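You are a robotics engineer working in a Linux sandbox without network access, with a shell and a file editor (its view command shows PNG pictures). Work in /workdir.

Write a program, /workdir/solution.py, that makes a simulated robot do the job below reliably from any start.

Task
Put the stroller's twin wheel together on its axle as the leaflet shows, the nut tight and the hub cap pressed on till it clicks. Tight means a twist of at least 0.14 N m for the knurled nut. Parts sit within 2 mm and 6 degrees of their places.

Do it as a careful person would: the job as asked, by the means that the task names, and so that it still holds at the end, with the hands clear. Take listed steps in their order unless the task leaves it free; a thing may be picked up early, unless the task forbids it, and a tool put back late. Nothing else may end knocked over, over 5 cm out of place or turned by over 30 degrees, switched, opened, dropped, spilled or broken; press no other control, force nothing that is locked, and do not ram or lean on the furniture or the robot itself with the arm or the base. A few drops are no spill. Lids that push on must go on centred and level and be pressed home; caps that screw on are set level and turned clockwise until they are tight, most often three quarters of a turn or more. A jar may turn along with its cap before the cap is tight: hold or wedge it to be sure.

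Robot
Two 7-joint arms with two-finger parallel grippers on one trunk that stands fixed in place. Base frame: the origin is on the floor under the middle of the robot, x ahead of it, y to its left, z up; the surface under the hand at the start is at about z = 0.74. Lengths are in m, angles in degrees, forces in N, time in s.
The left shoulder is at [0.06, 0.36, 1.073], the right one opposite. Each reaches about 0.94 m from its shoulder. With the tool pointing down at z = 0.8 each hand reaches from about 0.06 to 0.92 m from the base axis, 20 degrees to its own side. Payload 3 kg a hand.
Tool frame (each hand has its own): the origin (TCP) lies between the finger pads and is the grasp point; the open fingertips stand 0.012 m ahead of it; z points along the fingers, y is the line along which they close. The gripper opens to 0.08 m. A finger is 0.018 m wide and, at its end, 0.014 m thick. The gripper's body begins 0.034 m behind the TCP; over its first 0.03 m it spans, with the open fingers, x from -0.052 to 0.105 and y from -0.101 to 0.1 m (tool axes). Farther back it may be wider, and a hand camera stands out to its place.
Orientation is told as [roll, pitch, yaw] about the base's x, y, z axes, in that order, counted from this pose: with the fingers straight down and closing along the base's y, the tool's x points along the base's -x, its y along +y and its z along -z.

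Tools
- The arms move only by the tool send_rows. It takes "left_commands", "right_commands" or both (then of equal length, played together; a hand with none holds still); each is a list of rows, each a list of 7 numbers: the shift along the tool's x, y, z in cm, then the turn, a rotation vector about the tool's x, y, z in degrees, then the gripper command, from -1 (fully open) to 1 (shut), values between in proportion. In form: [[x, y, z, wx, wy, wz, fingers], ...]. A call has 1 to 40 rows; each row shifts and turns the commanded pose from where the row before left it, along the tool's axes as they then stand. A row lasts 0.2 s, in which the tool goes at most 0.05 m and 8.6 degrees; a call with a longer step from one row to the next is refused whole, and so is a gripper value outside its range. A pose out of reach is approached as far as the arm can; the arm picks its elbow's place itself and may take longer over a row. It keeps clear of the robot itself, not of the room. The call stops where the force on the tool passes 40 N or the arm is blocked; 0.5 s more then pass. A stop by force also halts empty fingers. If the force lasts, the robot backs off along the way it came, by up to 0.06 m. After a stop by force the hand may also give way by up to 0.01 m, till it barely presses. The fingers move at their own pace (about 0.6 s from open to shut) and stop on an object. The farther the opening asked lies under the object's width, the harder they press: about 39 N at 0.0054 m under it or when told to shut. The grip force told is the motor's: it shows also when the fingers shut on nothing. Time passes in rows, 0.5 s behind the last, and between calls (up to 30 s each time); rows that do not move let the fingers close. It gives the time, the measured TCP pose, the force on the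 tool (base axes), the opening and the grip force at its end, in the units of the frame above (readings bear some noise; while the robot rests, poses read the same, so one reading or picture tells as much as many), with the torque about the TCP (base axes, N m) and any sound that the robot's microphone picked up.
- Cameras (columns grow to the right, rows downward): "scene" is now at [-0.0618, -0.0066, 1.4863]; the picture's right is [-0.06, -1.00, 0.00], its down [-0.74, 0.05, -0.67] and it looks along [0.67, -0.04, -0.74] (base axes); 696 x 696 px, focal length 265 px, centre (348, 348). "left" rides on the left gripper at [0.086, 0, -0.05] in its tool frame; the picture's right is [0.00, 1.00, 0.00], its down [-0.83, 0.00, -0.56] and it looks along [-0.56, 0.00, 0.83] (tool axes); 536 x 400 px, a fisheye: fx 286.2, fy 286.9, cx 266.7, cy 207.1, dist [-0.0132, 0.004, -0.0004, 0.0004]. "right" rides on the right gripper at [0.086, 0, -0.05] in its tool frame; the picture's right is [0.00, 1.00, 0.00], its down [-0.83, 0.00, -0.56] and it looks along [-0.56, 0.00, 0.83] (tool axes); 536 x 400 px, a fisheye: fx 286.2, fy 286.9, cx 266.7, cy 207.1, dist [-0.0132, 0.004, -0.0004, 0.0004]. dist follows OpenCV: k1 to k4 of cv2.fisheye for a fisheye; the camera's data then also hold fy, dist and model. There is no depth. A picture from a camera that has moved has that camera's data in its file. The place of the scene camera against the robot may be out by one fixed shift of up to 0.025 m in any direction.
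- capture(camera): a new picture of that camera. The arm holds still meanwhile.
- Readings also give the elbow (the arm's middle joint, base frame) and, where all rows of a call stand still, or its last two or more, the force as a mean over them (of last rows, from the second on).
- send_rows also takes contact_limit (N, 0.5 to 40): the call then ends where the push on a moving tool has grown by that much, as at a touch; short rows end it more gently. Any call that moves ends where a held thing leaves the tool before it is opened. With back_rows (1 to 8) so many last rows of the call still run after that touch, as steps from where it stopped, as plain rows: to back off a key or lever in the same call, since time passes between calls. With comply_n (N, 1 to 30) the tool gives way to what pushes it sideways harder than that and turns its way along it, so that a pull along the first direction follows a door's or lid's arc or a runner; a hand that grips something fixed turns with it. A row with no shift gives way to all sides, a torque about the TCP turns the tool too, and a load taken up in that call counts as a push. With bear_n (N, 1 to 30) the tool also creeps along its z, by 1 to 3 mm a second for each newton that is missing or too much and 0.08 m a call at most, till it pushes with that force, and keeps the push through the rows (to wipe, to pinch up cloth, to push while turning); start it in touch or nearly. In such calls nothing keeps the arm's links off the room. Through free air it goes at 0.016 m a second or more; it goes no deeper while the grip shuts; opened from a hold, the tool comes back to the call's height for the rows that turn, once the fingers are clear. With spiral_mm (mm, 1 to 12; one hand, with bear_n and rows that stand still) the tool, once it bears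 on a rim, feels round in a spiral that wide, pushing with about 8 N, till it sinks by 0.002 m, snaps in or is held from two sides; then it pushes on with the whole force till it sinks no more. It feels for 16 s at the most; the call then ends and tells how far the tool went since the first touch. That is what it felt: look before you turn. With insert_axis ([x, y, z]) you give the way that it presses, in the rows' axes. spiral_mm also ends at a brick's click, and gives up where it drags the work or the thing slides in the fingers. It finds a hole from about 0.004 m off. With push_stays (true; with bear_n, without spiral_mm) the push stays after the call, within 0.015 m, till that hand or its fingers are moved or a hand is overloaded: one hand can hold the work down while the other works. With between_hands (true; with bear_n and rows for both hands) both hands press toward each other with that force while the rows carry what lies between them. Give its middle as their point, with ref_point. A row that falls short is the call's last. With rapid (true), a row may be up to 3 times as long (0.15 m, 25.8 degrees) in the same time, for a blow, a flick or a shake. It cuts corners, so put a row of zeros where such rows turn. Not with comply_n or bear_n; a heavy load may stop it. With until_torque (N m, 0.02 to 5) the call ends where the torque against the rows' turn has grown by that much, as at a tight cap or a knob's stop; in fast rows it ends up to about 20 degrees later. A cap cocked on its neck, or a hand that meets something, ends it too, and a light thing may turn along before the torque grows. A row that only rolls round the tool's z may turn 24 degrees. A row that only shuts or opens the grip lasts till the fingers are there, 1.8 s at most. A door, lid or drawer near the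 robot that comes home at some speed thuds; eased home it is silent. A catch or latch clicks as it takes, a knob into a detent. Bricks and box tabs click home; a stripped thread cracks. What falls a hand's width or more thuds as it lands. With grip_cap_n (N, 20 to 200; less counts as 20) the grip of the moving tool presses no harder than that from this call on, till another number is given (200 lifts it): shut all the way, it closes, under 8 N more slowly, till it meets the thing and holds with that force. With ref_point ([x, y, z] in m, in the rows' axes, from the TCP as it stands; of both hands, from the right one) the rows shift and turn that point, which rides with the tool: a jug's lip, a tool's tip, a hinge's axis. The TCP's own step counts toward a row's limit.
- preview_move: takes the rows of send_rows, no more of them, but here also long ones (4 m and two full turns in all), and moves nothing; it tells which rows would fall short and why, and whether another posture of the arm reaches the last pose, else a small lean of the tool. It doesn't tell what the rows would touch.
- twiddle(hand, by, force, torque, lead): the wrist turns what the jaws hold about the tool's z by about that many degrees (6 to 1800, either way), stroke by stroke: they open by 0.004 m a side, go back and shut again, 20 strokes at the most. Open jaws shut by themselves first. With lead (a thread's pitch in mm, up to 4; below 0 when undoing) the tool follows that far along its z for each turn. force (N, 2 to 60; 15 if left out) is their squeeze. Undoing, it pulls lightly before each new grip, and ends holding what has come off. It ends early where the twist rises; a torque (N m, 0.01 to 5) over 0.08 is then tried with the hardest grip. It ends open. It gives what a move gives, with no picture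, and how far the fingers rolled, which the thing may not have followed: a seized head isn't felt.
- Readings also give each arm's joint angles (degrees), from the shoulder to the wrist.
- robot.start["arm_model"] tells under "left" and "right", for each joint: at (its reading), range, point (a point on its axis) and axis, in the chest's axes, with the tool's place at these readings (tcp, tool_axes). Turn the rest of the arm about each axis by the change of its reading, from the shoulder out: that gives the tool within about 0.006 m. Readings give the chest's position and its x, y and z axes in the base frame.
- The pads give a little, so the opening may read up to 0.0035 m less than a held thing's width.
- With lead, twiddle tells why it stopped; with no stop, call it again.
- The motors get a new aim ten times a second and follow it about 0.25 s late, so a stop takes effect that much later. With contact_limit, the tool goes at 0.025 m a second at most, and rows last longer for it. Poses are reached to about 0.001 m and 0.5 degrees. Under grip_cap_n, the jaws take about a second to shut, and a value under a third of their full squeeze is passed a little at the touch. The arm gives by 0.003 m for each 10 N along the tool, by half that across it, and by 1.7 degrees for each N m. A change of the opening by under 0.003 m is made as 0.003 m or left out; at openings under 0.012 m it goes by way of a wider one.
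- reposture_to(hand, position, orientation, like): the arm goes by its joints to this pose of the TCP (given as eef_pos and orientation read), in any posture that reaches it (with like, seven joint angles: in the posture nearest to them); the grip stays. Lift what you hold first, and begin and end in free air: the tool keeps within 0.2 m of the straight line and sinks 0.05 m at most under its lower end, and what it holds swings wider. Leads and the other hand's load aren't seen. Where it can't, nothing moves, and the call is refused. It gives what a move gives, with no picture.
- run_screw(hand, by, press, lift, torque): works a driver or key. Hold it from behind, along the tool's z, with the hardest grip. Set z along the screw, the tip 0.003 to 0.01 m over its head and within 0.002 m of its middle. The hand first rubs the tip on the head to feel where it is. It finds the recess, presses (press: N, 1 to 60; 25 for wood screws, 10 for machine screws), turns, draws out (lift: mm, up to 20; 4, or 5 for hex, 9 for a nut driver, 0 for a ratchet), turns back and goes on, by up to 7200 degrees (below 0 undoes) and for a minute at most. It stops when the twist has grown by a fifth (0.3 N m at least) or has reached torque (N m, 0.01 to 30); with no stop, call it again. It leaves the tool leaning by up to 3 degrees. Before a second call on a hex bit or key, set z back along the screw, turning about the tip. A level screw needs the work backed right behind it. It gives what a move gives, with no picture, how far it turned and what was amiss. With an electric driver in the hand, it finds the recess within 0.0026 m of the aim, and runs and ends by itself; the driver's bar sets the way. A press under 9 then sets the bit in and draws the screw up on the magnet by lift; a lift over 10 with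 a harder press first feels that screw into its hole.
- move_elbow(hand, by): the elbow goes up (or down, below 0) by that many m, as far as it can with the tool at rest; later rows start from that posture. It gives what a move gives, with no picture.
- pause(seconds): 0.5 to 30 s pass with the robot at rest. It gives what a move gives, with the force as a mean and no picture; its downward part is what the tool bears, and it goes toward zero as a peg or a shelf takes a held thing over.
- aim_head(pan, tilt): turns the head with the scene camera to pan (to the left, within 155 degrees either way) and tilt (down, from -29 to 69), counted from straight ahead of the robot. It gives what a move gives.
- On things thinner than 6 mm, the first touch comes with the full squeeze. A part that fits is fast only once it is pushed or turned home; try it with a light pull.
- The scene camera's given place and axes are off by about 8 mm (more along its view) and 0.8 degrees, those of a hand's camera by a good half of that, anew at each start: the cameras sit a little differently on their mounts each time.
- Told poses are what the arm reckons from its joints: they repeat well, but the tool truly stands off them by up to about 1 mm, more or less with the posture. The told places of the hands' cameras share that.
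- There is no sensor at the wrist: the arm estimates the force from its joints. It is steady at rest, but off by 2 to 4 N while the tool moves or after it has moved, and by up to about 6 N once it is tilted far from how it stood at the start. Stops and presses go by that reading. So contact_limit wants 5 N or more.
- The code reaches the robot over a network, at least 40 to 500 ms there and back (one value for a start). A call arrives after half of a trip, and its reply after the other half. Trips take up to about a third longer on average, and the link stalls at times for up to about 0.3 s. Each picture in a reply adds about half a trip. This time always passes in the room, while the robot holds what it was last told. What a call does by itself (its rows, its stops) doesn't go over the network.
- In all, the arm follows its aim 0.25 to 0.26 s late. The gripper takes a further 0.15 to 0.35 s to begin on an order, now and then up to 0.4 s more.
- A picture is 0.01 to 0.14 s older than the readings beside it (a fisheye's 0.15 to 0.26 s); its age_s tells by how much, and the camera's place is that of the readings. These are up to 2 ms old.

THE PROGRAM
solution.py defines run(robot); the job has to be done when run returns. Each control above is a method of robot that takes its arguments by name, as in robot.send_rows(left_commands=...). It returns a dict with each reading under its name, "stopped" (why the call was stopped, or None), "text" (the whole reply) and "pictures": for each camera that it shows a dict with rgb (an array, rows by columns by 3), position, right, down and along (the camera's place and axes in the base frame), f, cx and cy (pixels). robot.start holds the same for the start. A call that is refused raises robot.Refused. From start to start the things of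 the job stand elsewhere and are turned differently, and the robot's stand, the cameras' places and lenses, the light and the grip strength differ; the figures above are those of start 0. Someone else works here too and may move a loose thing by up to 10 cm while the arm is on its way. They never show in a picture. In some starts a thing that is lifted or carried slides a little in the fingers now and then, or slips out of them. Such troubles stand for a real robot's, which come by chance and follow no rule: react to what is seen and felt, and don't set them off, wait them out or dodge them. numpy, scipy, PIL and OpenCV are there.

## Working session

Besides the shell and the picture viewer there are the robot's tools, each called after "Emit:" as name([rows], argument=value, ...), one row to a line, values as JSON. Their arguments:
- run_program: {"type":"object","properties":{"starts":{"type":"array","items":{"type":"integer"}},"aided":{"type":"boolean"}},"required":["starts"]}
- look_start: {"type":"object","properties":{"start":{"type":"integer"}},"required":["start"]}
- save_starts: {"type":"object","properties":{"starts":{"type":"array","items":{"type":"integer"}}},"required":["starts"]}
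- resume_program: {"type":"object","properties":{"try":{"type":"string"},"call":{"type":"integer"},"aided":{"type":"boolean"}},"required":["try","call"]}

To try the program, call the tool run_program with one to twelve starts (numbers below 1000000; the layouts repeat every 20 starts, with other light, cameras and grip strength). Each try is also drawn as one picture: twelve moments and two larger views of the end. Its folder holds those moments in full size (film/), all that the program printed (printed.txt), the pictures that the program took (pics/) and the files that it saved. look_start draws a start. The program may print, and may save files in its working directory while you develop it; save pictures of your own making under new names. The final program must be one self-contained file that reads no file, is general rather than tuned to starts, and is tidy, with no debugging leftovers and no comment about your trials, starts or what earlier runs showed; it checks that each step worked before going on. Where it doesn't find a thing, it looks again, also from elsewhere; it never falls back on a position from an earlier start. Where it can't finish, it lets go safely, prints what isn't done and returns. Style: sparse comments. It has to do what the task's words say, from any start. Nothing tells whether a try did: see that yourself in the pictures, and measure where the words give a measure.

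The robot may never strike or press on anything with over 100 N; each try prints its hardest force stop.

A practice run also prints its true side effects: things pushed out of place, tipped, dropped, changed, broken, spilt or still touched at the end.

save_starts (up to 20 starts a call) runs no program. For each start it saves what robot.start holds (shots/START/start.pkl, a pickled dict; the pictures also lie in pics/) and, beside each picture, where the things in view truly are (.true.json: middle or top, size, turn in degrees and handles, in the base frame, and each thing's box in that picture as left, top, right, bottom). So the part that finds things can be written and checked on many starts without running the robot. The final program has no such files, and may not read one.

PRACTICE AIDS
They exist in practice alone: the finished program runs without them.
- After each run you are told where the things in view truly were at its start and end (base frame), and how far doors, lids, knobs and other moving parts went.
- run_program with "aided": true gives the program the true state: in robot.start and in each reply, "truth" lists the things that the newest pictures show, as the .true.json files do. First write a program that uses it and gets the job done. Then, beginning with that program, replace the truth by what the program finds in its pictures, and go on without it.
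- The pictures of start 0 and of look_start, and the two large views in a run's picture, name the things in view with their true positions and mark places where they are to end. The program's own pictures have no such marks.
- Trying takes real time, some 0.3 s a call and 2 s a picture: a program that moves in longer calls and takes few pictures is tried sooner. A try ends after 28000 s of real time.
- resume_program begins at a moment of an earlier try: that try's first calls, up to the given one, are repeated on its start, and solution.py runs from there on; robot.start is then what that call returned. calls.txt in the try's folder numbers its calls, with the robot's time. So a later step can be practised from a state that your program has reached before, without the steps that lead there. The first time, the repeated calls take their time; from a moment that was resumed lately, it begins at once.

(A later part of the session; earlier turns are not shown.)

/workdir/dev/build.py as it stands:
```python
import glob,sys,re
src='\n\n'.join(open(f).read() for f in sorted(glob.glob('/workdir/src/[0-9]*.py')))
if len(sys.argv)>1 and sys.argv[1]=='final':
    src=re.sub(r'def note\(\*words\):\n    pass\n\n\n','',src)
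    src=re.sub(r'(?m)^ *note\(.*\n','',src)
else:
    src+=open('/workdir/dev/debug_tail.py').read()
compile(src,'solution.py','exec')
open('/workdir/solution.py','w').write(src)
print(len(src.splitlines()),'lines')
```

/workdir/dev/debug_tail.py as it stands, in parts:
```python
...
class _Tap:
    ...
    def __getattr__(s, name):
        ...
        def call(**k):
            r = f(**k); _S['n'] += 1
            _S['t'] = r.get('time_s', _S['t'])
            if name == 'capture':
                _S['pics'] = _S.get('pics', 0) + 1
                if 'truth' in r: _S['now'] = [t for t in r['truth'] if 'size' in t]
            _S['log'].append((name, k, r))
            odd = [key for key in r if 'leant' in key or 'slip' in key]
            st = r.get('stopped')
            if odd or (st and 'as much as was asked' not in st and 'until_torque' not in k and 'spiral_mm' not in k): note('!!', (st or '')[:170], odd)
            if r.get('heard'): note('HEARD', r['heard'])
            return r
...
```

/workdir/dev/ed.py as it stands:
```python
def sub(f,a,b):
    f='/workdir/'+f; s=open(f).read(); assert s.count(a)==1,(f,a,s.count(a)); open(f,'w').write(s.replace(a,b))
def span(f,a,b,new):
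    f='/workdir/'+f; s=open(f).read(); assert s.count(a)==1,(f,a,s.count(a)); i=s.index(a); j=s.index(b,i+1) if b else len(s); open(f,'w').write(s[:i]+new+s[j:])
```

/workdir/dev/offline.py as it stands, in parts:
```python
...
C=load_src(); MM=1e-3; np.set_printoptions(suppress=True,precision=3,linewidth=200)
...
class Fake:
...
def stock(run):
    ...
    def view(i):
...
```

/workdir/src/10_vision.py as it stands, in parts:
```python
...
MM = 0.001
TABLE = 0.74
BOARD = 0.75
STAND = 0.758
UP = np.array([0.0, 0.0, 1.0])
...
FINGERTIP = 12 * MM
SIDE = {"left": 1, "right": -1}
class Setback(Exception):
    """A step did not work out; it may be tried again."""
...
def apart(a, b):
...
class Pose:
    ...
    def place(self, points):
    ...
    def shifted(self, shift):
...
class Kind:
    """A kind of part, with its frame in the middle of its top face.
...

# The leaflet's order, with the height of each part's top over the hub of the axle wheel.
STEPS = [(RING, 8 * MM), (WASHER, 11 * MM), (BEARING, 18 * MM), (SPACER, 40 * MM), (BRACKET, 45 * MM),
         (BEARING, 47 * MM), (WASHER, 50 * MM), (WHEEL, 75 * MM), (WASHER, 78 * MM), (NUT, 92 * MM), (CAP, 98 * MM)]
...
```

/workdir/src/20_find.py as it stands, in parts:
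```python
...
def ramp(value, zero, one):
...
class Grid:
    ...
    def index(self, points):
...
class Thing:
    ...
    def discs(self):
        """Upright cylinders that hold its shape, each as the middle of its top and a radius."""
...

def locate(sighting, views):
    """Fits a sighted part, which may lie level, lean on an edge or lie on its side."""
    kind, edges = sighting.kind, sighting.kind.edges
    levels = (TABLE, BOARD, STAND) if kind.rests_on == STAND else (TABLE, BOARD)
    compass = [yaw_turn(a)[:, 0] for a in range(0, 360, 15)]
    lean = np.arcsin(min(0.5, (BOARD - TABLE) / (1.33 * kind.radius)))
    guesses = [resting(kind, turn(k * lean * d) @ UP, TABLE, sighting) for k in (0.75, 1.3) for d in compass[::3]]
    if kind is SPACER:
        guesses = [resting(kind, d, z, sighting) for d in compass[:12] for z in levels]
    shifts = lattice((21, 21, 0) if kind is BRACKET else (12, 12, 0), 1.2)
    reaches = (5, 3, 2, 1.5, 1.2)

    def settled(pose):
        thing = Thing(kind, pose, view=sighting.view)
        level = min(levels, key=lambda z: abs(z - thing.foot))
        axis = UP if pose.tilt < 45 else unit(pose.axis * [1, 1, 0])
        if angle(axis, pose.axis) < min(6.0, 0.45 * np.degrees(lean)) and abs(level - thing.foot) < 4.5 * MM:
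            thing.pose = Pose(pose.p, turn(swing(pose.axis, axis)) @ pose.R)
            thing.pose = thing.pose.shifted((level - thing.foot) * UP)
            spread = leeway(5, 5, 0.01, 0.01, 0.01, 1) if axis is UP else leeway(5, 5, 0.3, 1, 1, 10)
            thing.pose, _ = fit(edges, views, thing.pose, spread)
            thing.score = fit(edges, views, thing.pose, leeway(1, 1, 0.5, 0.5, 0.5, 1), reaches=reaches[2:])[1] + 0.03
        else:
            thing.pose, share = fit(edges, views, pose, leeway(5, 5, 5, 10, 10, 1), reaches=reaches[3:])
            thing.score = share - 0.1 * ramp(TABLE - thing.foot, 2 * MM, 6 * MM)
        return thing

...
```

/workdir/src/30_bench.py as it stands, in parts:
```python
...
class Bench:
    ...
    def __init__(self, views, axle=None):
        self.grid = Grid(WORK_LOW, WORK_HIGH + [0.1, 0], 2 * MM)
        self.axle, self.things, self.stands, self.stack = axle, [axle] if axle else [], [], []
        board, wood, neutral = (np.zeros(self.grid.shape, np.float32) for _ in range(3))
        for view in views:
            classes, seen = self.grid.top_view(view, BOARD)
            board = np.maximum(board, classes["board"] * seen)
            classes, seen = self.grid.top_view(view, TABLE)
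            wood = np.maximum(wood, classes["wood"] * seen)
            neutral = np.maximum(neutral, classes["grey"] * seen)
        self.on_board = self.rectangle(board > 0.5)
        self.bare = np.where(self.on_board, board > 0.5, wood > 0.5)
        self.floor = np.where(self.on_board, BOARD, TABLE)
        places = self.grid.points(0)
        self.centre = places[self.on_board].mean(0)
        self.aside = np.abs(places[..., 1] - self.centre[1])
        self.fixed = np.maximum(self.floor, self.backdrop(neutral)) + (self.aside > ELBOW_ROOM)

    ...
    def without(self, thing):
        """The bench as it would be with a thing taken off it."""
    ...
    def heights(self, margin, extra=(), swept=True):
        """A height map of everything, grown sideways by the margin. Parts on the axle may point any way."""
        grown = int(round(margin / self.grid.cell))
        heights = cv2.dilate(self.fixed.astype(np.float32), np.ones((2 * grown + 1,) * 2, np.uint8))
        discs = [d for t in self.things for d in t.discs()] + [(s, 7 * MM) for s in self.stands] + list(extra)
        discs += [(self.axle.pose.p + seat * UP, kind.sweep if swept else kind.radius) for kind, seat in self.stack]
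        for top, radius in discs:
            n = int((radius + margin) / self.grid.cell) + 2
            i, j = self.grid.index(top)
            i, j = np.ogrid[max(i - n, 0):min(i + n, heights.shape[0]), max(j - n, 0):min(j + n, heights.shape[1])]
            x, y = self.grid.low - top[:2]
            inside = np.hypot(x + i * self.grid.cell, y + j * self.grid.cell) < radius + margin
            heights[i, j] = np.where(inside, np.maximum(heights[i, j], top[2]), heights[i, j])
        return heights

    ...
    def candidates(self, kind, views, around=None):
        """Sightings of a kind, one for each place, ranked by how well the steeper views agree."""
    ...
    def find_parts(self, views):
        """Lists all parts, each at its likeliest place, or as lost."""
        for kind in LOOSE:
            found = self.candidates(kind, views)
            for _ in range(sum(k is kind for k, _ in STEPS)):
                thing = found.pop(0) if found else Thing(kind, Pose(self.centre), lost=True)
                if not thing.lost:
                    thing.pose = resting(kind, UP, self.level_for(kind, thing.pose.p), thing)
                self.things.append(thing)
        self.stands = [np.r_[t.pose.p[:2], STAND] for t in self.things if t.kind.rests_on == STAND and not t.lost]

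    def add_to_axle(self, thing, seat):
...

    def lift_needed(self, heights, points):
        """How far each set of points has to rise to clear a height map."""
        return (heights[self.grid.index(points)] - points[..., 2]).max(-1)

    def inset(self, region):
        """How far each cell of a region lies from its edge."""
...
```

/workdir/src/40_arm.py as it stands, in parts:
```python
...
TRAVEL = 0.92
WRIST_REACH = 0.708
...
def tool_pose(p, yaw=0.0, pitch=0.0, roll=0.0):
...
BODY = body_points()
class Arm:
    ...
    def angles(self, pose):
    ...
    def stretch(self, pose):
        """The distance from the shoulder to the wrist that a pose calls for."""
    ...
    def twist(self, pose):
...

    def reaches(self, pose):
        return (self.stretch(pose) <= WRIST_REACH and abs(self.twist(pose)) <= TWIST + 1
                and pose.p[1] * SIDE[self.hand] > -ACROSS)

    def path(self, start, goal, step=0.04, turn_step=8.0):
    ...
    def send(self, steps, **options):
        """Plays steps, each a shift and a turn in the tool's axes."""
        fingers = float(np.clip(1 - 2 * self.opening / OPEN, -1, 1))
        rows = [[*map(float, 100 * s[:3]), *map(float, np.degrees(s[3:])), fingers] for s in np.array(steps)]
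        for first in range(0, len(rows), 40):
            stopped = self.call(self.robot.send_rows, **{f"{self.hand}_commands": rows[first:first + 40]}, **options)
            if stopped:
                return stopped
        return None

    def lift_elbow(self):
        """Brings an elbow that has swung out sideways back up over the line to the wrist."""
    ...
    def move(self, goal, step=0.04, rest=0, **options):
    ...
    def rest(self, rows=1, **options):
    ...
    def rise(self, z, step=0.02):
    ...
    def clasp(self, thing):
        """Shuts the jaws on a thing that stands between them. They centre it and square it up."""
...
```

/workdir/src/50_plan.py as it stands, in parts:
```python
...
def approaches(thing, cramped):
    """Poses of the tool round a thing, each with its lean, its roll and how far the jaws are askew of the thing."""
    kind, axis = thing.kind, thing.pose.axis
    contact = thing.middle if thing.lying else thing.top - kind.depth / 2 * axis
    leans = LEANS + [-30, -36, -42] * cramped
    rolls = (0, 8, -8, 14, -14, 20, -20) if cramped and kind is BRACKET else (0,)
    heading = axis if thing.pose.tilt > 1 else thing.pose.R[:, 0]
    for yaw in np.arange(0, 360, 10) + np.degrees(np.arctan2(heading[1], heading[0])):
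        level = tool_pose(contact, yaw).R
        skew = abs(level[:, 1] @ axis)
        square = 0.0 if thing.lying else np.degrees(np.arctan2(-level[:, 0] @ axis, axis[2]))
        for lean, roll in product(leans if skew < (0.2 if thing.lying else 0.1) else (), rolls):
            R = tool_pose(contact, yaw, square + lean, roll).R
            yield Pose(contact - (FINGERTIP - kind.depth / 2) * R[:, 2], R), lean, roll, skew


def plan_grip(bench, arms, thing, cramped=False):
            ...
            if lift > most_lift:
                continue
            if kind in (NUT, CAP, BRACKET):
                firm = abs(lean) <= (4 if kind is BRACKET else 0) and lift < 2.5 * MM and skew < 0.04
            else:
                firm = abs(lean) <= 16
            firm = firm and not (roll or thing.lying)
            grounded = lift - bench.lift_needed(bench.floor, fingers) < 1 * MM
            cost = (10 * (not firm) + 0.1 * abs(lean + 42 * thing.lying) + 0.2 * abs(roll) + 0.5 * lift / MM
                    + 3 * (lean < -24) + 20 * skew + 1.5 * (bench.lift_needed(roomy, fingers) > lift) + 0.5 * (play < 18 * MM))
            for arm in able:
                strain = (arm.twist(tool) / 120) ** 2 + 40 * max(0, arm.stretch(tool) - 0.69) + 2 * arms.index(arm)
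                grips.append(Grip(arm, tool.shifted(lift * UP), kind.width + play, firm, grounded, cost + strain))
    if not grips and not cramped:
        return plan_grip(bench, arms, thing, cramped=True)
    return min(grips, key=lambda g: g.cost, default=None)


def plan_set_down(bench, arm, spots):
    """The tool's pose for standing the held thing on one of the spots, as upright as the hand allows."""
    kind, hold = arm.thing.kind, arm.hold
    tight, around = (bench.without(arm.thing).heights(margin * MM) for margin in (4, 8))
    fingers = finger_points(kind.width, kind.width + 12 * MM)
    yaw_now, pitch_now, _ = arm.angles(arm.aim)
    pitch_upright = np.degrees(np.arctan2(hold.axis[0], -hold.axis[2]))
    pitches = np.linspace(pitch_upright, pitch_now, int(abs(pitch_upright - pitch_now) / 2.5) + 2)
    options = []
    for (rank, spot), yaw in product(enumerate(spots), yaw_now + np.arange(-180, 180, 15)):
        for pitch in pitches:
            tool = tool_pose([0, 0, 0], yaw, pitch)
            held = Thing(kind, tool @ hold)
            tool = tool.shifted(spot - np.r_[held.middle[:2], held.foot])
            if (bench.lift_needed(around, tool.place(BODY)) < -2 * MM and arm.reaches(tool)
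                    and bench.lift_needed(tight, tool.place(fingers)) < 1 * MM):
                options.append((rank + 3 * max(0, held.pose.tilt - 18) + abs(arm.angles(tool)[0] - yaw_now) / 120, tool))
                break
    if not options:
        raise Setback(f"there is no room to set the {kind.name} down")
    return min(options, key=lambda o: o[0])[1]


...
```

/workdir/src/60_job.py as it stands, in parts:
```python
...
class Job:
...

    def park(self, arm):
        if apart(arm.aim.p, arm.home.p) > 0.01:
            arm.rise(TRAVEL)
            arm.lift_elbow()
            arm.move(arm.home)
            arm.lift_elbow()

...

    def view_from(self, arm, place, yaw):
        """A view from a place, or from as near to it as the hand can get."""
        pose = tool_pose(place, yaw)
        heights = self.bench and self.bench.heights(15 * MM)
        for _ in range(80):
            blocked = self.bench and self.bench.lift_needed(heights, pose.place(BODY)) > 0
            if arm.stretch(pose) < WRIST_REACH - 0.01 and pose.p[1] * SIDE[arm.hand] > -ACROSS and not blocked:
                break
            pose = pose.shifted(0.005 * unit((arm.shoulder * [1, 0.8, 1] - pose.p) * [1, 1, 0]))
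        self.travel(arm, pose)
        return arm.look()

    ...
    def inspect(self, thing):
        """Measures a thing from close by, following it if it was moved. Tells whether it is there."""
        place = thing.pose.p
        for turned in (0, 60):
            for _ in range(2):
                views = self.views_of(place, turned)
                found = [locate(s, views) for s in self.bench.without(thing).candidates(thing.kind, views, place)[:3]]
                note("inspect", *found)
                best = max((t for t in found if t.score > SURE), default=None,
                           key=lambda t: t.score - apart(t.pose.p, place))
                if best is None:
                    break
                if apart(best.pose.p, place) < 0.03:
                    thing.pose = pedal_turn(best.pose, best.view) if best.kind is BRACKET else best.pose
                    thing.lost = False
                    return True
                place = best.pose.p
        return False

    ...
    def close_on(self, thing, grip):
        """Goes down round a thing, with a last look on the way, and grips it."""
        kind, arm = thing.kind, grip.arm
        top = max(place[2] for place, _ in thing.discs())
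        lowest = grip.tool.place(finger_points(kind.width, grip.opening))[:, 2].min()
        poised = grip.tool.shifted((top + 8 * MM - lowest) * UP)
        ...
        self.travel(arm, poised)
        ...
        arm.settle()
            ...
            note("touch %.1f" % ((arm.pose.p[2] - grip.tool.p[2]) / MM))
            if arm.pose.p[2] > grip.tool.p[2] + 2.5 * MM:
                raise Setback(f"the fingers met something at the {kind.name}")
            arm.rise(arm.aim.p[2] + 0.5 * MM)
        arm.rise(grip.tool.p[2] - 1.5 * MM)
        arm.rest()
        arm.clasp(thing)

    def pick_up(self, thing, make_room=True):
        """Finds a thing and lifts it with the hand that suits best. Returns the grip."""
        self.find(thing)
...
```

```bash
cd /workdir/dev && python3 - <<'E'
from ed import *
A,P,J,B,F,V=('src/'+n for n in ('40_arm.py','50_plan.py','60_job.py','30_bench.py','20_find.py','10_vision.py'))
sub(A,'''            if stopped:
                return stopped
        return None
''','''            if "out of reach" in self.readings["text"]:
                self.aim = self.pose
                raise Setback(f"the {self.hand} hand could not reach its aim")
            if stopped:
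                return stopped
        return None
''')
sub(A,'''    def reaches(self, pose):''','''    def spread(self, pose):
        """How far the wrist stands out to the side, where the elbow would follow it toward the wall."""
        return max(0, (pose.p - 0.2 * pose.axis)[1] * SIDE[self.hand] - 0.32)

    def reaches(self, pose):''')
# routing
span(J,'    def park(self, arm):','    def view_from(','''    def follow(self, arm, goal):
        """Goes to the goal through free air, by a way nearer to the robot if reach or obstacles call for it."""
        heights = self.bench and self.bench.heights(10 * MM)

        def trouble(route):
            poses = [pose for a, b in zip([arm.aim, *route], route) for pose in arm.path(a, b, 0.02)]
            excess = [arm.stretch(pose) - WRIST_REACH for pose in poses]
            excess += [self.bench.lift_needed(heights, pose.place(BODY)) for pose in poses if self.bench]
            return np.clip(excess, 0, None).sum()

        routes = [[pose.shifted([x - pose.p[0], 0, 0]) for pose in (arm.aim, goal) if pose.p[0] > x] + [goal]
                  for x in (1.0, 0.76, 0.68, 0.6, 0.52, 0.44)]
        for pose in min(routes, key=trouble):
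            arm.lift_elbow()
            stopped = arm.move(pose, 0.03 if arm.thing else 0.04)
            if stopped:
                raise Setback(f"the {arm.hand} hand was stopped on its way ({stopped})")
        arm.lift_elbow()

    def park(self, arm):
        if apart(arm.aim.p, arm.home.p) > 0.01:
            arm.rise(TRAVEL)
            self.follow(arm, arm.home)

    def travel(self, arm, goal):
        """Goes to the goal, or to a safe height over it, with the other arm out of the way."""
        self.park(self.arms[self.arms[0] is arm])
        safe = max(TRAVEL, *(0.885 - (BODY @ pose.R.T)[:, 2].min() for pose in (arm.aim, goal)))
        arm.rise(safe)
        self.follow(arm, goal.shifted(max(0, safe - goal.p[2]) * UP))

''')
# bumps
sub(J,'''            if arm.pose.p[2] > grip.tool.p[2] + 2.5 * MM:
                raise''','''            if arm.pose.p[2] > grip.tool.p[2] + 2.5 * MM:
                tips = [[0, side * (grip.opening / 2 + 7 * MM), FINGERTIP] for side in (1, -1)]
                self.bench.bumps = list(arm.pose.place(np.array(tips)))
                raise''')
sub(J,'''        arm.rest()
        arm.clasp(thing)

    def pick_up''','''        arm.rest()
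        self.bench.bumps = []
        arm.clasp(thing)

    def pick_up''')
sub(B,'''        self.axle, self.things, self.stands, self.stack = axle, [axle] if axle else [], [], []
''','''        self.axle, self.things, self.stack = axle, [axle] if axle else [], []
        self.stands, self.bumps = [], []
''')
sub(B,'''        discs = [d for t in self.things for d in t.discs()] + [(s, 7 * MM) for s in self.stands] + list(extra)
''','''        discs = [d for t in self.things for d in t.discs()] + list(extra)
        discs += [(top, 7 * MM) for top in self.stands] + [(top, 10 * MM) for top in self.bumps]
''')
sub(B,'''        self.stands = [np.r_[t.pose.p[:2], STAND] for t in self.things if t.kind.rests_on == STAND and not t.lost]
''','''        stands = [t for t in self.things if t.kind.rests_on == STAND and not t.lost]
        stands += [t for t in self.candidates(PEG, views) if t.score > 0.4 and self.lowest_near(t.pose.p, 0.02) == BOARD]
        self.stands = [np.r_[t.pose.p[:2], STAND] for t in stands]
''')
sub(B,'''    def lift_needed(self''','''    def lowest_near(self, place, distance):
        return BOARD if self.inset(self.on_board)[self.grid.index(place)] > distance else TABLE

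    def lift_needed(self''')
sub(V,'''
# The leaflet's order''','''PEG = Kind("peg", 4 * MM, 8 * MM, 0, 0, bands=[("wood", 0, 2.5, 1), ("wood", 11, 15, -1)], edges=[])

# The leaflet's order''')
# floor-limited locate
sub(F,'''def locate(sighting, views):
    """Fits a sighted part, which may lie level, lean on an edge or lie on its side."""
    kind, edges = sighting.kind, sighting.kind.edges
    levels = (TABLE, BOARD, STAND) if kind.rests_on == STAND else (TABLE, BOARD)
''','''def locate(sighting, views, lowest):
    """Fits a sighted part, which may lie level, lean on an edge or lie on its side, but not under the lowest level."""
    kind, edges = sighting.kind, sighting.kind.edges
    levels = [z for z in (TABLE, BOARD, STAND) if lowest <= z <= kind.rests_on]
''')
sub(F,'''@ UP, TABLE, sighting) for k''','''@ UP, lowest, sighting) for k''')
sub(F,'''ramp(TABLE - thing.foot, 2 * MM, 6 * MM)''','''ramp(lowest - thing.foot, 2 * MM, 6 * MM)''')
sub(J,'''                found = [locate(s, views) for s in self.bench.without(thing).candidates(thing.kind, views, place)[:3]]
''','''                found = [locate(s, views, self.bench.lowest_near(s.pose.p, thing.kind.sweep + 15 * MM))
                         for s in self.bench.without(thing).candidates(thing.kind, views, place)[:3]]
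''')
# lying spacer
sub(P,'''    contact = thing.middle if thing.lying else thing.top - kind.depth / 2 * axis
''','')
sub(P,'''        level = tool_pose(contact, yaw).R
        skew = abs(level[:, 1] @ axis)
''','''        level = tool_pose(thing.top, yaw).R
        skew = abs(level[:, 1] @ axis)
        contact = thing.top - kind.depth / 2 * axis
        if thing.lying:
            contact = thing.middle + 5 * MM * np.sign(level[:, 0] @ axis) * axis
''')
sub(P,'''            cost = (10 * (not firm) + 0.1 * abs(lean + 42 * thing.lying) + 0.2 * abs(roll) + 0.5 * lift / MM
                    + 3 * (lean < -24) + 20 * skew + 1.5 * (bench.lift_needed(roomy, fingers) > lift) + 0.5 * (play < 18 * MM))
            for arm in able:
                strain = (arm.twist(tool) / 120) ** 2 + 40 * max(0, arm.stretch(tool) - 0.69) + 2 * arms.index(arm)
''','''            cost = 10 * (not firm) + (0.25 * lean if thing.lying else 0.1 * abs(lean)) + 3 * (lean < -24)
            cost += 0.2 * abs(roll) + 20 * skew + 0.5 * lift / MM + 0.5 * (play < 18 * MM)
            cost += 1.5 * (bench.lift_needed(roomy, fingers) > lift)
            for arm in able:
                strain = (arm.twist(tool) / 120) ** 2 + 40 * max(0, arm.stretch(tool) - 0.69) + 20 * arm.spread(tool)
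                strain += 2 * arms.index(arm)
''')
sub(P,'''                options.append((rank + 3 * max(0, held.pose.tilt - 18) + abs(arm.angles(tool)[0] - yaw_now) / 120, tool))
''','''                effort = abs(arm.angles(tool)[0] - yaw_now) / 120 + 400 * arm.spread(tool)
                options.append((rank + 3 * max(0, held.pose.tilt - 16) + effort, tool))
''')
E
cd /workdir && python3 dev/build.py && cd dev && cat > t_peg.py <<'E'
from offline import *
import time
for run in sys.argv[1:]:
    job=stock(run); b=job.bench
    views=[job.view(i) for i in range(6)]
    c=b.candidates(C.PEG,views)
    print(run,'centre',b.centre[:2],'stands',len(b.stands),[(np.round((t.pose.p-b.centre)[:2],3).tolist(),round(t.score,2)) for t in c if b.lowest_near(t.pose.p,0.02)==C.BOARD],flush=True)
E
export OMP_NUM_THREADS=1; (python3 t_peg.py 018_start{1,2,3,5,6,8,11} 016_start{0,4,7} > /tmp/p1 2>&1 &  python3 t_peg.py 018_start{14,15,18,19} 016_start{9,10} 017_start{12,13,16,17} > /tmp/p2 2>&1; wait); cat /tmp/p1 /tmp/p2
```

```text
1810 lines
018_start1 centre [ 0.707 -0.063] stands 6 [([0.06, 0.299], np.float64(0.6))]
018_start2 centre [ 0.757 -0.014] stands 6 [([0.056, 0.297], np.float64(0.6))]
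018_start3 centre [0.707 0.035] stands 6 [([0.058, 0.3], np.float64(0.65))]
018_start5 centre [ 0.658 -0.015] stands 6 [([0.059, 0.3], np.float64(0.64))]
018_start6 centre [ 0.657 -0.064] stands 6 [([0.058, 0.296], np.float64(0.65))]
018_start8 centre [ 0.757 -0.014] stands 6 [([0.058, 0.301], np.float64(0.44))]
018_start11 centre [ 0.709 -0.064] stands 6 [([0.057, 0.298], np.float64(0.68))]
016_start0 centre [ 0.658 -0.015] stands 6 [([0.057, 0.3], np.float64(0.73))]
016_start4 centre [ 0.658 -0.064] stands 6 [([0.059, 0.3], np.float64(0.68))]
016_start7 centre [ 0.708 -0.064] stands 6 [([0.057, 0.3], np.float64(0.53))]
018_start14 centre [ 0.708 -0.068] stands 6 [([0.055, 0.302], np.float64(0.62))]
018_start15 centre [ 0.758 -0.015] stands 6 [([0.058, 0.301], np.float64(0.42))]
018_start18 centre [ 0.707 -0.059] stands 6 [([0.052, 0.3], np.float64(0.65))]
018_start19 centre [ 0.658 -0.07 ] stands 6 [([0.056, 0.301], np.float64(0.67))]
016_start9 centre [ 0.658 -0.065] stands 6 [([0.059, 0.301], np.float64(0.66))]
Traceback (most recent call last):
  File "/workdir/dev/t_peg.py", line 4, in <module>
    job=stock(run); b=job.bench
  File "/workdir/dev/offline.py", line 24, in stock
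    job.take_stock(*C.SURVEYS[0])
    ~~~~~~~~~~~~~~^^^^^^^^^^^^^^^
  File "/workdir/dev/_core.py", line 1357, in take_stock
    self.calibrate(arm)
    ~~~~~~~~~~~~~~^^^^^
  File "/workdir/dev/_core.py", line 1347, in calibrate
    raise Setback(f"the {arm.hand} camera's views of the axle wheel do not agree")
core.Setback: the left camera's views of the axle wheel do not agree
```

```bash
cd /workdir/dev && python3 - <<'E'
from ed import *
sub('src/30_bench.py','if t.score > 0.4 and self.lowest_near','if self.lowest_near')
sub('dev/debug_tail.py',"if 'leant' in key or 'slip' in key]","if 'leant' in key or 'slip' in key or ('reach' in key and name == 'send_rows')]")
E
cd /workdir && python3 dev/build.py
```

```text
1810 lines
```

Emit:
run_program(starts=[2,3,15,43,63,22,27,29,30,32,33,36], aided=true)

```text
start 2: the program ran to its end; ended at 1318 s after 821 calls; force stops 0; side effects: none; picture: runs/019_start2/film.png
truly, at the start (base frame, m): axle wheel middle [0.718, -0.015, 0.807], turned -90.0 degrees; brake ring middle [0.551, 0.048, 0.744], turned 43.0 degrees; nylon washer middle [0.673, 0.21, 0.759], turned -90.0 degrees; ball bearing middle [0.743, 0.245, 0.761], turned -90.0 degrees; spacer sleeve middle [0.796, 0.276, 0.761], turned 178.0 degrees; ball bearing middle [0.743, 0.305, 0.761], turned -90.0 degrees; nylon washer middle [0.673, 0.265, 0.759], turned -90.0 degrees; loose wheel middle [0.846, -0.212, 0.763], turned -175.0 degrees; nylon washer middle [0.673, 0.32, 0.759], turned -90.0 degrees; leg bracket middle [0.848, 0.108, 0.766], turned 85.0 degrees; knurled nut middle [0.571, -0.108, 0.746], turned -165.0 degrees; hub cap middle [0.629, -0.355, 0.765], turned -158.0 degrees; blue work board middle [0.758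, -0.015, 0.749], turned -90.0 degrees
truly, at the end (base frame, m): axle wheel middle [0.72, -0.012, 0.807], turned -135.0 degrees; brake ring middle [0.72, -0.013, 0.78], turned -13.0 degrees; loose wheel middle [0.72, -0.012, 0.838], turned -62.0 degrees; nylon washer middle [0.72, -0.012, 0.853], turned -75.0 degrees; leg bracket middle [0.72, -0.011, 0.805], turned -87.0 degrees; knurled nut middle [0.72, -0.012, 0.862], turned -35.0 degrees; hub cap middle [0.72, -0.012, 0.859], turned -115.0 degrees
The twin wheel is assembled, with the nut tight and the cap clicked on.
cpu 31 s; flags:  312 #209 p46 SETBACK the fingers met something at the spacer sleeve |  370 #246 p54 NOT ENTERED |  389 #262 p57 NOT ENTERED |  398 #271 p59 SETBACK the spacer sleeve lies badly in the fingers |  455 #307 p68 SETBACK the leg bracket is not where it was |  805 #538 p111 !! stopped in row 6 (left hand): the held thing left the tool; the commanded pose is now the me |  805 #538 p111 SETBACK the washer slipped out of the fingers spirals 2

start 3: the program ran to its end; ended at 505 s after 352 calls; force stops 0; side effects: none; picture: runs/019_start3/film.png
truly, at the start (base frame, m): axle wheel middle [0.668, 0.035, 0.807], turned -90.0 degrees; brake ring middle [0.585, 0.17, 0.754], turned -171.0 degrees; nylon washer middle [0.623, 0.26, 0.759], turned -90.0 degrees; ball bearing middle [0.693, 0.295, 0.761], turned -90.0 degrees; spacer sleeve middle [0.874, 0.257, 0.746], turned -91.0 degrees; ball bearing middle [0.693, 0.355, 0.761], turned -90.0 degrees; nylon washer middle [0.623, 0.315, 0.759], turned -90.0 degrees; loose wheel middle [0.767, -0.177, 0.763], turned -122.0 degrees; nylon washer middle [0.623, 0.37, 0.759], turned -90.0 degrees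; leg bracket middle [0.821, 0.135, 0.766], turned 108.0 degrees; knurled nut middle [0.552, -0.036, 0.753], turned 58.0 degrees; hub cap middle [0.706, -0.323, 0.765], turned 47.0 degrees; blue work board middle [0.708, 0.035, 0.749], turned -90.0 degrees
truly, at the end (base frame, m): axle wheel middle [0.668, 0.035, 0.807], turned -90.0 degrees; brake ring middle [0.668, 0.035, 0.78], turned 156.0 degrees; nylon washer middle [0.668, 0.035, 0.785], turned -54.0 degrees; ball bearing middle [0.668, 0.035, 0.79], turned -134.0 degrees; spacer sleeve middle [0.874, 0.257, 0.746], turned -91.0 degrees; ball bearing middle [0.693, 0.355, 0.761], turned -90.0 degrees; loose wheel middle [0.767, -0.177, 0.763], turned -122.0 degrees; leg bracket middle [0.436, 0.076, 0.756], turned 108.0 degrees; knurled nut middle [0.552, -0.036, 0.753], turned 58.0 degrees; hub cap middle [0.706, -0.323, 0.765], turned 47.0 degrees
Not finished: the spacer sleeve could not be put in its place. Still to go on: spacer sleeve, leg bracket, bearing, washer, loose wheel, washer, knurled nut, hub cap.
cpu 22 s; flags:  379 #240 p50 SETBACK there is no room to grip the spacer sleeve |  399 #258 p56 SETBACK there is no room to grip the spacer sleeve |  418 #276 p62 SETBACK there is no room to grip the spacer sleeve |  439 #295 p68 SETBACK there is no room to grip the spacer sleeve |  458 #313 p74 SETBACK there is no room to grip the spacer sleeve |  478 #331 p80 SETBACK there is no room to grip the spacer sleeve |  499 #349 p86 SETBACK there is no room to grip the spacer sleeve spirals 0

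start 15: the program ran to its end; ended at 1348 s after 862 calls; force stops 1, the hardest at 40 N; side effects: none; picture: runs/019_start15/film.png
truly, at the start (base frame, m): axle wheel middle [0.59, -0.138, 0.805], turned -167.0 degrees; brake ring middle [0.671, 0.095, 0.754], turned 2.0 degrees; nylon washer middle [0.673, 0.21, 0.759], turned -90.0 degrees; ball bearing middle [0.743, 0.245, 0.761], turned -90.0 degrees; spacer sleeve middle [0.884, 0.288, 0.761], turned -147.0 degrees; ball bearing middle [0.743, 0.305, 0.761], turned -90.0 degrees; nylon washer middle [0.673, 0.265, 0.759], turned -90.0 degrees; loose wheel middle [0.793, -0.215, 0.763], turned -70.0 degrees; nylon washer middle [0.673, 0.32, 0.759], turned -90.0 degrees; leg bracket middle [0.788, -0.022, 0.766], turned 7.0 degrees; knurled nut middle [0.617, 0.018, 0.756], turned 108.0 degrees; hub cap middle [0.698, -0.371, 0.765], turned 90.0 degrees; blue work board middle [0.758, -0.015, 0.749], turned -90.0 degrees
truly, at the end (base frame, m): axle wheel middle [0.492, -0.106, 0.797], turned -169.0 degrees; brake ring middle [0.493, -0.107, 0.77], turned -22.0 degrees; loose wheel middle [0.492, -0.106, 0.828], turned -53.0 degrees; leg bracket middle [0.492, -0.105, 0.795], turned -83.0 degrees; knurled nut middle [0.492, -0.106, 0.852], turned -83.0 degrees; hub cap middle [0.492, -0.106, 0.849], turned 137.0 degrees
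truly, parts that move: shoe proofer bottle trigger turns from 0 (shut) to 20 (open) degrees: -0 at the start, -0 to -0 on the way, -0 at the end
The twin wheel is assembled, with the nut tight and the cap clicked on.
cpu 32 s; flags:  112 #83 p20 !! stopped in row 5 (right hand): the held thing left the tool; the commanded pose is now the mea |  112 #83 p20 SETBACK the axle wheel slipped out of the fingers |  259 #188 p42 COAX True |  330 #230 p48 !! stopped in row 7 (left hand): the held thing left the tool; the commanded pose is now the mea |  330 #230 p48 SETBACK the bearing slipped out of the fingers |  519 #367 p73 !! stopped in row 5 (right hand): the held thing left the tool; the commanded pose is now the me |  519 #367 p73 SETBACK the leg bracket slipped out of the fingers spirals 5

start 43: the program ran to its end; ended at 503 s after 405 calls; force stops 0; side effects: none; picture: runs/019_start43/film.png
truly, at the start (base frame, m): axle wheel middle [0.668, 0.035, 0.807], turned -90.0 degrees; brake ring middle [0.585, 0.17, 0.754], turned -171.0 degrees; nylon washer middle [0.623, 0.26, 0.759], turned -90.0 degrees; ball bearing middle [0.693, 0.295, 0.761], turned -90.0 degrees; spacer sleeve middle [0.874, 0.257, 0.746], turned -91.0 degrees; ball bearing middle [0.693, 0.355, 0.761], turned -90.0 degrees; nylon washer middle [0.623, 0.315, 0.759], turned -90.0 degrees; loose wheel middle [0.767, -0.177, 0.763], turned -122.0 degrees; nylon washer middle [0.623, 0.37, 0.759], turned -90.0 degrees; leg bracket middle [0.821, 0.135, 0.766], turned 108.0 degrees; knurled nut middle [0.552, -0.036, 0.753], turned 58.0 degrees; hub cap middle [0.706, -0.323, 0.765], turned 47.0 degrees; blue work board middle [0.708, 0.035, 0.749], turned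 -90.0 degrees; twin wheel leaflet middle [0.984, -0.027, 0.873], turned -91.0 degrees
truly, at the end (base frame, m): axle wheel middle [0.668, 0.035, 0.807], turned -90.0 degrees; brake ring middle [0.668, 0.035, 0.78], turned 159.0 degrees; nylon washer middle [0.668, 0.035, 0.785], turned -123.0 degrees; ball bearing middle [0.668, 0.035, 0.79], turned -107.0 degrees; spacer sleeve middle [0.874, 0.257, 0.746], turned -91.0 degrees; ball bearing middle [0.693, 0.355, 0.761], turned -90.0 degrees; nylon washer middle [0.623, 0.315, 0.759], turned -90.0 degrees; loose wheel middle [0.767, -0.177, 0.763], turned -122.0 degrees; nylon washer middle [0.623, 0.37, 0.759], turned -90.0 degrees; leg bracket middle [0.425, 0.065, 0.756], turned 117.0 degrees; knurled nut middle [0.552, -0.036, 0.753], turned 58.0 degrees; hub cap middle [0.706, -0.323, 0.765], turned 47.0 degrees
Not finished: the spacer sleeve could not be put in its place. Still to go on: spacer sleeve, leg bracket, bearing, washer, loose wheel, washer, knurled nut, hub cap.
cpu 25 s; flags:  101 #78 p22 SETBACK the brake ring is not where it was |  261 #193 p45 !! stopped in row 5 (left hand): the held thing left the tool; the commanded pose is now the mea |  261 #193 p45 SETBACK the bearing slipped out of the fingers |  397 #292 p64 SETBACK there is no room to grip the spacer sleeve |  413 #311 p70 SETBACK there is no room to grip the spacer sleeve |  430 #329 p76 SETBACK there is no room to grip the spacer sleeve |  450 #348 p82 SETBACK there is no room to grip the spacer sleeve |  466 #367 p88 SETBACK there is no room to grip the spacer sleeve |  483 #385 p94 SETBACK there is no room to grip the spacer sleeve |  500 #404 p100 SETBACK there is no room to grip the spacer sleev spirals 0

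start 63: the program ran to its end; ended at 429 s after 356 calls; force stops 0; side effects: none; picture: runs/019_start63/film.png
truly, at the start (base frame, m): axle wheel middle [0.668, 0.035, 0.807], turned -90.0 degrees; brake ring middle [0.585, 0.17, 0.754], turned -171.0 degrees; nylon washer middle [0.623, 0.26, 0.759], turned -90.0 degrees; ball bearing middle [0.693, 0.295, 0.761], turned -90.0 degrees; spacer sleeve middle [0.874, 0.257, 0.746], turned -91.0 degrees; ball bearing middle [0.693, 0.355, 0.761], turned -90.0 degrees; nylon washer middle [0.623, 0.315, 0.759], turned -90.0 degrees; loose wheel middle [0.767, -0.177, 0.763], turned -122.0 degrees; nylon washer middle [0.623, 0.37, 0.759], turned -90.0 degrees; leg bracket middle [0.821, 0.135, 0.766], turned 108.0 degrees; knurled nut middle [0.552, -0.036, 0.753], turned 58.0 degrees; hub cap middle [0.706, -0.323, 0.765], turned 47.0 degrees; blue work board middle [0.708, 0.035, 0.749], turned -90.0 degrees
truly, at the end (base frame, m): axle wheel middle [0.668, 0.035, 0.807], turned -90.0 degrees; brake ring middle [0.668, 0.035, 0.78], turned 155.0 degrees; nylon washer middle [0.668, 0.035, 0.785], turned -158.0 degrees; ball bearing middle [0.668, 0.035, 0.79], turned -120.0 degrees; spacer sleeve middle [0.874, 0.257, 0.746], turned -91.0 degrees; ball bearing middle [0.693, 0.355, 0.761], turned -90.0 degrees; nylon washer middle [0.623, 0.315, 0.759], turned -90.0 degrees; loose wheel middle [0.767, -0.177, 0.763], turned -122.0 degrees; leg bracket middle [0.419, 0.053, 0.756], turned 111.0 degrees; knurled nut middle [0.552, -0.036, 0.753], turned 58.0 degrees; hub cap middle [0.706, -0.323, 0.765], turned 47.0 degrees
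Not finished: the spacer sleeve could not be put in its place. Still to go on: spacer sleeve, leg bracket, bearing, washer, loose wheel, washer, knurled nut, hub cap.
cpu 22 s; flags:  326 #244 p50 SETBACK there is no room to grip the spacer sleeve |  342 #262 p56 SETBACK there is no room to grip the spacer sleeve |  358 #280 p62 SETBACK there is no room to grip the spacer sleeve |  373 #298 p68 SETBACK there is no room to grip the spacer sleeve |  390 #317 p74 SETBACK there is no room to grip the spacer sleeve |  408 #336 p80 SETBACK there is no room to grip the spacer sleeve |  425 #355 p86 SETBACK there is no room to grip the spacer sleeve spirals 0

start 22: the program ran to its end; ended at 1222 s after 769 calls; force stops 0; side effects: none; picture: runs/019_start22/film.png
truly, at the start (base frame, m): axle wheel middle [0.718, -0.015, 0.807], turned -90.0 degrees; brake ring middle [0.551, 0.047, 0.744], turned 43.0 degrees; nylon washer middle [0.673, 0.21, 0.759], turned -90.0 degrees; ball bearing middle [0.743, 0.245, 0.761], turned -90.0 degrees; spacer sleeve middle [0.796, 0.276, 0.761], turned 178.0 degrees; ball bearing middle [0.743, 0.305, 0.761], turned -90.0 degrees; nylon washer middle [0.673, 0.265, 0.759], turned -90.0 degrees; loose wheel middle [0.846, -0.212, 0.763], turned -175.0 degrees; nylon washer middle [0.673, 0.32, 0.759], turned -90.0 degrees; leg bracket middle [0.848, 0.108, 0.766], turned 84.0 degrees; knurled nut middle [0.571, -0.108, 0.746], turned -166.0 degrees; hub cap middle [0.629, -0.355, 0.765], turned -158.0 degrees; blue work board middle [0.758, -0.015, 0.749], turned -90.0 degrees
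truly, at the end (base frame, m): axle wheel middle [0.719, -0.012, 0.807], turned -92.0 degrees; brake ring middle [0.719, -0.012, 0.78], turned 25.0 degrees; loose wheel middle [0.719, -0.012, 0.838], turned -104.0 degrees; nylon washer middle [0.719, -0.012, 0.853], turned -74.0 degrees; leg bracket middle [0.719, -0.011, 0.805], turned -70.0 degrees; knurled nut middle [0.719, -0.012, 0.862], turned 7.0 degrees; hub cap middle [0.719, -0.012, 0.859], turned -115.0 degrees
The twin wheel is assembled, with the nut tight and the cap clicked on.
cpu 28 s; flags:  306 #217 p46 SETBACK the fingers met something at the spacer sleeve spirals 1

start 27: the program ran to its end; ended at 1205 s after 752 calls; force stops 0; side effects: none; picture: runs/019_start27/film.png
truly, at the start (base frame, m): axle wheel middle [0.6, -0.04, 0.807], turned -87.0 degrees; brake ring middle [0.689, 0.077, 0.754], turned -84.0 degrees; nylon washer middle [0.623, 0.16, 0.759], turned -90.0 degrees; ball bearing middle [0.693, 0.195, 0.761], turned -90.0 degrees; spacer sleeve middle [0.757, 0.193, 0.761], turned 20.0 degrees; ball bearing middle [0.693, 0.255, 0.761], turned -90.0 degrees; nylon washer middle [0.623, 0.215, 0.759], turned -90.0 degrees; loose wheel middle [0.791, -0.229, 0.763], turned 84.0 degrees; nylon washer middle [0.623, 0.27, 0.759], turned -90.0 degrees; leg bracket middle [0.829, 0.07, 0.766], turned -107.0 degrees; knurled nut middle [0.489, -0.099, 0.746], turned 118.0 degrees; hub cap middle [0.683, -0.373, 0.765], turned 93.0 degrees; blue work board middle [0.708, -0.065, 0.749], turned -90.0 degrees
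truly, at the end (base frame, m): axle wheel middle [0.602, -0.039, 0.807], turned -88.0 degrees; brake ring middle [0.602, -0.039, 0.78], turned -106.0 degrees; loose wheel middle [0.602, -0.039, 0.838], turned 114.0 degrees; nylon washer middle [0.602, -0.039, 0.853], turned -121.0 degrees; leg bracket middle [0.602, -0.037, 0.805], turned -100.0 degrees; knurled nut middle [0.602, -0.039, 0.862], turned -78.0 degrees; hub cap middle [0.602, -0.039, 0.859], turned 143.0 degrees; blue work board middle [0.709, -0.064, 0.749], turned -90.0 degrees
The twin wheel is assembled, with the nut tight and the cap clicked on.
cpu 27 s; flags:  spirals 1

start 29: the program ran to its end; ended at 1158 s after 734 calls; force stops 0; side effects: none; picture: runs/019_start29/film.png
truly, at the start (base frame, m): axle wheel middle [0.618, -0.065, 0.807], turned -90.0 degrees; brake ring middle [0.369, -0.016, 0.744], turned 60.0 degrees; nylon washer middle [0.573, 0.16, 0.759], turned -90.0 degrees; ball bearing middle [0.643, 0.195, 0.761], turned -90.0 degrees; spacer sleeve middle [0.608, 0.204, 0.761], turned 9.0 degrees; ball bearing middle [0.643, 0.255, 0.761], turned -90.0 degrees; nylon washer middle [0.573, 0.215, 0.759], turned -90.0 degrees; loose wheel middle [0.721, -0.282, 0.763], turned 126.0 degrees; nylon washer middle [0.573, 0.27, 0.759], turned -90.0 degrees; leg bracket middle [0.772, -0.046, 0.766], turned 114.0 degrees; knurled nut middle [0.518, -0.035, 0.756], turned -86.0 degrees; hub cap middle [0.551, -0.416, 0.765], turned -164.0 degrees; blue work board middle [0.658, -0.065, 0.749], turned -90.0 degrees
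truly, at the end (base frame, m): axle wheel middle [0.619, -0.064, 0.807], turned -94.0 degrees; brake ring middle [0.62, -0.064, 0.78], turned 59.0 degrees; loose wheel middle [0.619, -0.065, 0.838], turned 164.0 degrees; leg bracket middle [0.618, -0.063, 0.805], turned -46.0 degrees; knurled nut middle [0.619, -0.064, 0.862], turned 21.0 degrees; hub cap middle [0.619, -0.065, 0.859], turned -111.0 degrees; blue work board middle [0.659, -0.065, 0.749], turned -90.0 degrees
The twin wheel is assembled, with the nut tight and the cap clicked on.
cpu 29 s; flags:  417 #289 p59 SETBACK the leg bracket is not where it was spirals 2

start 30: the program ran to its end; ended at 1312 s after 797 calls; force stops 0; side effects: pressed on wall right with the arm or base; picture: runs/019_start30/film.png
truly, at the start (base frame, m): axle wheel middle [0.533, -0.069, 0.804], turned -85.0 degrees; brake ring middle [0.654, 0.076, 0.754], turned -54.0 degrees; nylon washer middle [0.623, 0.16, 0.759], turned -90.0 degrees; ball bearing middle [0.693, 0.195, 0.761], turned -90.0 degrees; spacer sleeve middle [0.753, 0.18, 0.761], turned -69.0 degrees; ball bearing middle [0.693, 0.255, 0.761], turned -90.0 degrees; nylon washer middle [0.623, 0.215, 0.759], turned -90.0 degrees; loose wheel middle [0.755, -0.157, 0.763], turned -152.0 degrees; nylon washer middle [0.623, 0.27, 0.759], turned -90.0 degrees; leg bracket middle [0.838, 0.1, 0.766], turned -93.0 degrees; knurled nut middle [0.618, -0.21, 0.756], turned -90.0 degrees; hub cap middle [0.651, -0.435, 0.765], turned -170.0 degrees; blue work board middle [0.708, -0.065, 0.749], turned -90.0 degrees; twin wheel leaflet middle [0.988, -0.122, 0.873], turned -91.0 degrees
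truly, at the end (base frame, m): axle wheel middle [0.459, -0.067, 0.797], turned -77.0 degrees; brake ring middle [0.459, -0.067, 0.77], turned -69.0 degrees; loose wheel middle [0.46, -0.067, 0.828], turned -121.0 degrees; nylon washer middle [0.459, -0.067, 0.843], turned 161.0 degrees; leg bracket middle [0.459, -0.066, 0.795], turned -81.0 degrees; knurled nut middle [0.459, -0.067, 0.852], turned 74.0 degrees; hub cap middle [0.46, -0.067, 0.849], turned -118.0 degrees; blue work board middle [0.708, -0.065, 0.749], turned -90.0 degrees
The twin wheel is assembled, with the nut tight and the cap clicked on.
cpu 30 s; flags:  110 #77 p20 !! stopped in row 3 (right hand): the held thing left the tool; the commanded pose is now the mea |  110 #77 p20 SETBACK the axle wheel slipped out of the fingers |  502 #335 p64 !! stopped in row 6 (left hand): the arm was blocked (forearm on something outside); the command |  504 #336 p64 !! stopped in row 2 (left hand): the arm was blocked (forearm on something outside); the command |  508 #338 p64 !! stopped in row 5 (left hand): the arm was blocked (forearm on something outside); the command |  508 #338 p64 SETBACK the left hand was stopped on its way (stopped in row 5 (left hand): the arm was blocked  |  509 #339 p64 !!  ['the left forearm leant on something, up to 14 N']  spirals 3

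start 32: the program ran to its end; ended at 1306 s after 737 calls; force stops 0; side effects: none; picture: runs/019_start32/film.png
truly, at the start (base frame, m): axle wheel middle [0.668, -0.065, 0.807], turned -90.0 degrees; brake ring middle [0.486, -0.084, 0.744], turned 110.0 degrees; nylon washer middle [0.623, 0.16, 0.759], turned -90.0 degrees; ball bearing middle [0.693, 0.195, 0.761], turned -90.0 degrees; spacer sleeve middle [0.699, 0.069, 0.761], turned -13.0 degrees; ball bearing middle [0.693, 0.255, 0.761], turned -90.0 degrees; nylon washer middle [0.623, 0.215, 0.759], turned -90.0 degrees; loose wheel middle [0.718, -0.245, 0.763], turned 7.0 degrees; nylon washer middle [0.623, 0.27, 0.759], turned -90.0 degrees; leg bracket middle [0.778, 0.081, 0.766], turned -82.0 degrees; knurled nut middle [0.521, -0.009, 0.746], turned -32.0 degrees; hub cap middle [0.563, -0.388, 0.765], turned 22.0 degrees; blue work board middle [0.708, -0.065, 0.749], turned -90.0 degrees
truly, at the end (base frame, m): axle wheel middle [0.67, -0.061, 0.807], turned -93.0 degrees; brake ring middle [0.67, -0.061, 0.78], turned 118.0 degrees; loose wheel middle [0.67, -0.061, 0.838], turned 12.0 degrees; nylon washer middle [0.669, -0.061, 0.853], turned -125.0 degrees; leg bracket middle [0.67, -0.059, 0.805], turned -106.0 degrees; knurled nut middle [0.67, -0.061, 0.862], turned -176.0 degrees; hub cap middle [0.67, -0.061, 0.859], turned 75.0 degrees; blue work board middle [0.709, -0.064, 0.749], turned -90.0 degrees
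The twin wheel is assembled, with the nut tight and the cap clicked on.
cpu 27 s; flags:  446 #274 p54 !! stopped in row 3 (right hand): the held thing left the tool; the commanded pose is now the me |  446 #274 p54 SETBACK the knurled nut slipped out of the fingers spirals 0

start 33: the program ran to its end; ended at 1321 s after 775 calls; force stops 0; side effects: none; picture: runs/019_start33/film.png
truly, at the start (base frame, m): axle wheel middle [0.586, 0.014, 0.807], turned -178.0 degrees; brake ring middle [0.498, 0.14, 0.751], turned 135.0 degrees; nylon washer middle [0.573, 0.21, 0.759], turned -90.0 degrees; ball bearing middle [0.643, 0.245, 0.761], turned -90.0 degrees; spacer sleeve middle [0.79, 0.214, 0.761], turned 110.0 degrees; ball bearing middle [0.643, 0.305, 0.761], turned -90.0 degrees; nylon washer middle [0.573, 0.265, 0.759], turned -90.0 degrees; loose wheel middle [0.724, -0.177, 0.763], turned 77.0 degrees; nylon washer middle [0.573, 0.32, 0.759], turned -90.0 degrees; leg bracket middle [0.764, 0.043, 0.766], turned -118.0 degrees; knurled nut middle [0.536, -0.095, 0.756], turned 165.0 degrees; hub cap middle [0.602, -0.348, 0.765], turned 94.0 degrees; blue work board middle [0.658, -0.015, 0.749], turned -90.0 degrees; twin wheel leaflet middle [0.946, -0.024, 0.873], turned -90.0 degrees
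truly, at the end (base frame, m): axle wheel middle [0.586, 0.016, 0.807], turned -175.0 degrees; brake ring middle [0.587, 0.016, 0.78], turned 42.0 degrees; loose wheel middle [0.587, 0.016, 0.838], turned 107.0 degrees; nylon washer middle [0.587, 0.016, 0.853], turned -122.0 degrees; leg bracket middle [0.587, 0.017, 0.805], turned -108.0 degrees; knurled nut middle [0.586, 0.016, 0.862], turned -26.0 degrees; hub cap middle [0.587, 0.016, 0.859], turned 132.0 degrees
The twin wheel is assembled, with the nut tight and the cap clicked on.
cpu 27 s; flags:  546 #345 p65 !! stopped in row 5 (left hand): the held thing left the tool; the commanded pose is now the mea |  546 #345 p65 SETBACK the bearing slipped out of the fingers | 1224 #716 p118 SETBACK the hub cap is not where it was spirals 2

start 36: the program ran to its end; ended at 1223 s after 806 calls; force stops 0; side effects: none; picture: runs/019_start36/film.png
truly, at the start (base frame, m): axle wheel middle [0.489, -0.058, 0.805], turned -65.0 degrees; brake ring middle [0.564, 0.094, 0.754], turned -70.0 degrees; nylon washer middle [0.573, 0.16, 0.759], turned -90.0 degrees; ball bearing middle [0.643, 0.195, 0.761], turned -90.0 degrees; spacer sleeve middle [0.735, 0.327, 0.761], turned -73.0 degrees; ball bearing middle [0.643, 0.255, 0.761], turned -90.0 degrees; nylon washer middle [0.573, 0.215, 0.759], turned -90.0 degrees; loose wheel middle [0.682, -0.278, 0.763], turned -178.0 degrees; nylon washer middle [0.573, 0.27, 0.759], turned -90.0 degrees; leg bracket middle [0.781, -0.068, 0.766], turned 78.0 degrees; knurled nut middle [0.625, -0.049, 0.756], turned -16.0 degrees; hub cap middle [0.581, -0.434, 0.765], turned -73.0 degrees; blue work board middle [0.658, -0.065, 0.749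], turned -90.0 degrees
truly, at the end (base frame, m): axle wheel middle [0.418, -0.054, 0.797], turned -89.0 degrees; brake ring middle [0.418, -0.054, 0.77], turned -119.0 degrees; loose wheel middle [0.418, -0.054, 0.828], turned -162.0 degrees; nylon washer middle [0.418, -0.054, 0.843], turned -167.0 degrees; leg bracket middle [0.418, -0.053, 0.795], turned -89.0 degrees; knurled nut middle [0.418, -0.054, 0.852], turned 105.0 degrees; hub cap middle [0.418, -0.054, 0.849], turned -22.0 degrees; blue work board middle [0.658, -0.065, 0.749], turned -90.0 degrees
truly, parts that move: shoe proofer bottle trigger turns from 0 (shut) to 20 (open) degrees: -0 at the start, -0 to -0 on the way, -0 at the end
The twin wheel is assembled, with the nut tight and the cap clicked on.
cpu 30 s; flags:  456 #325 p66 SETBACK the leg bracket is not where it was spirals 7
```

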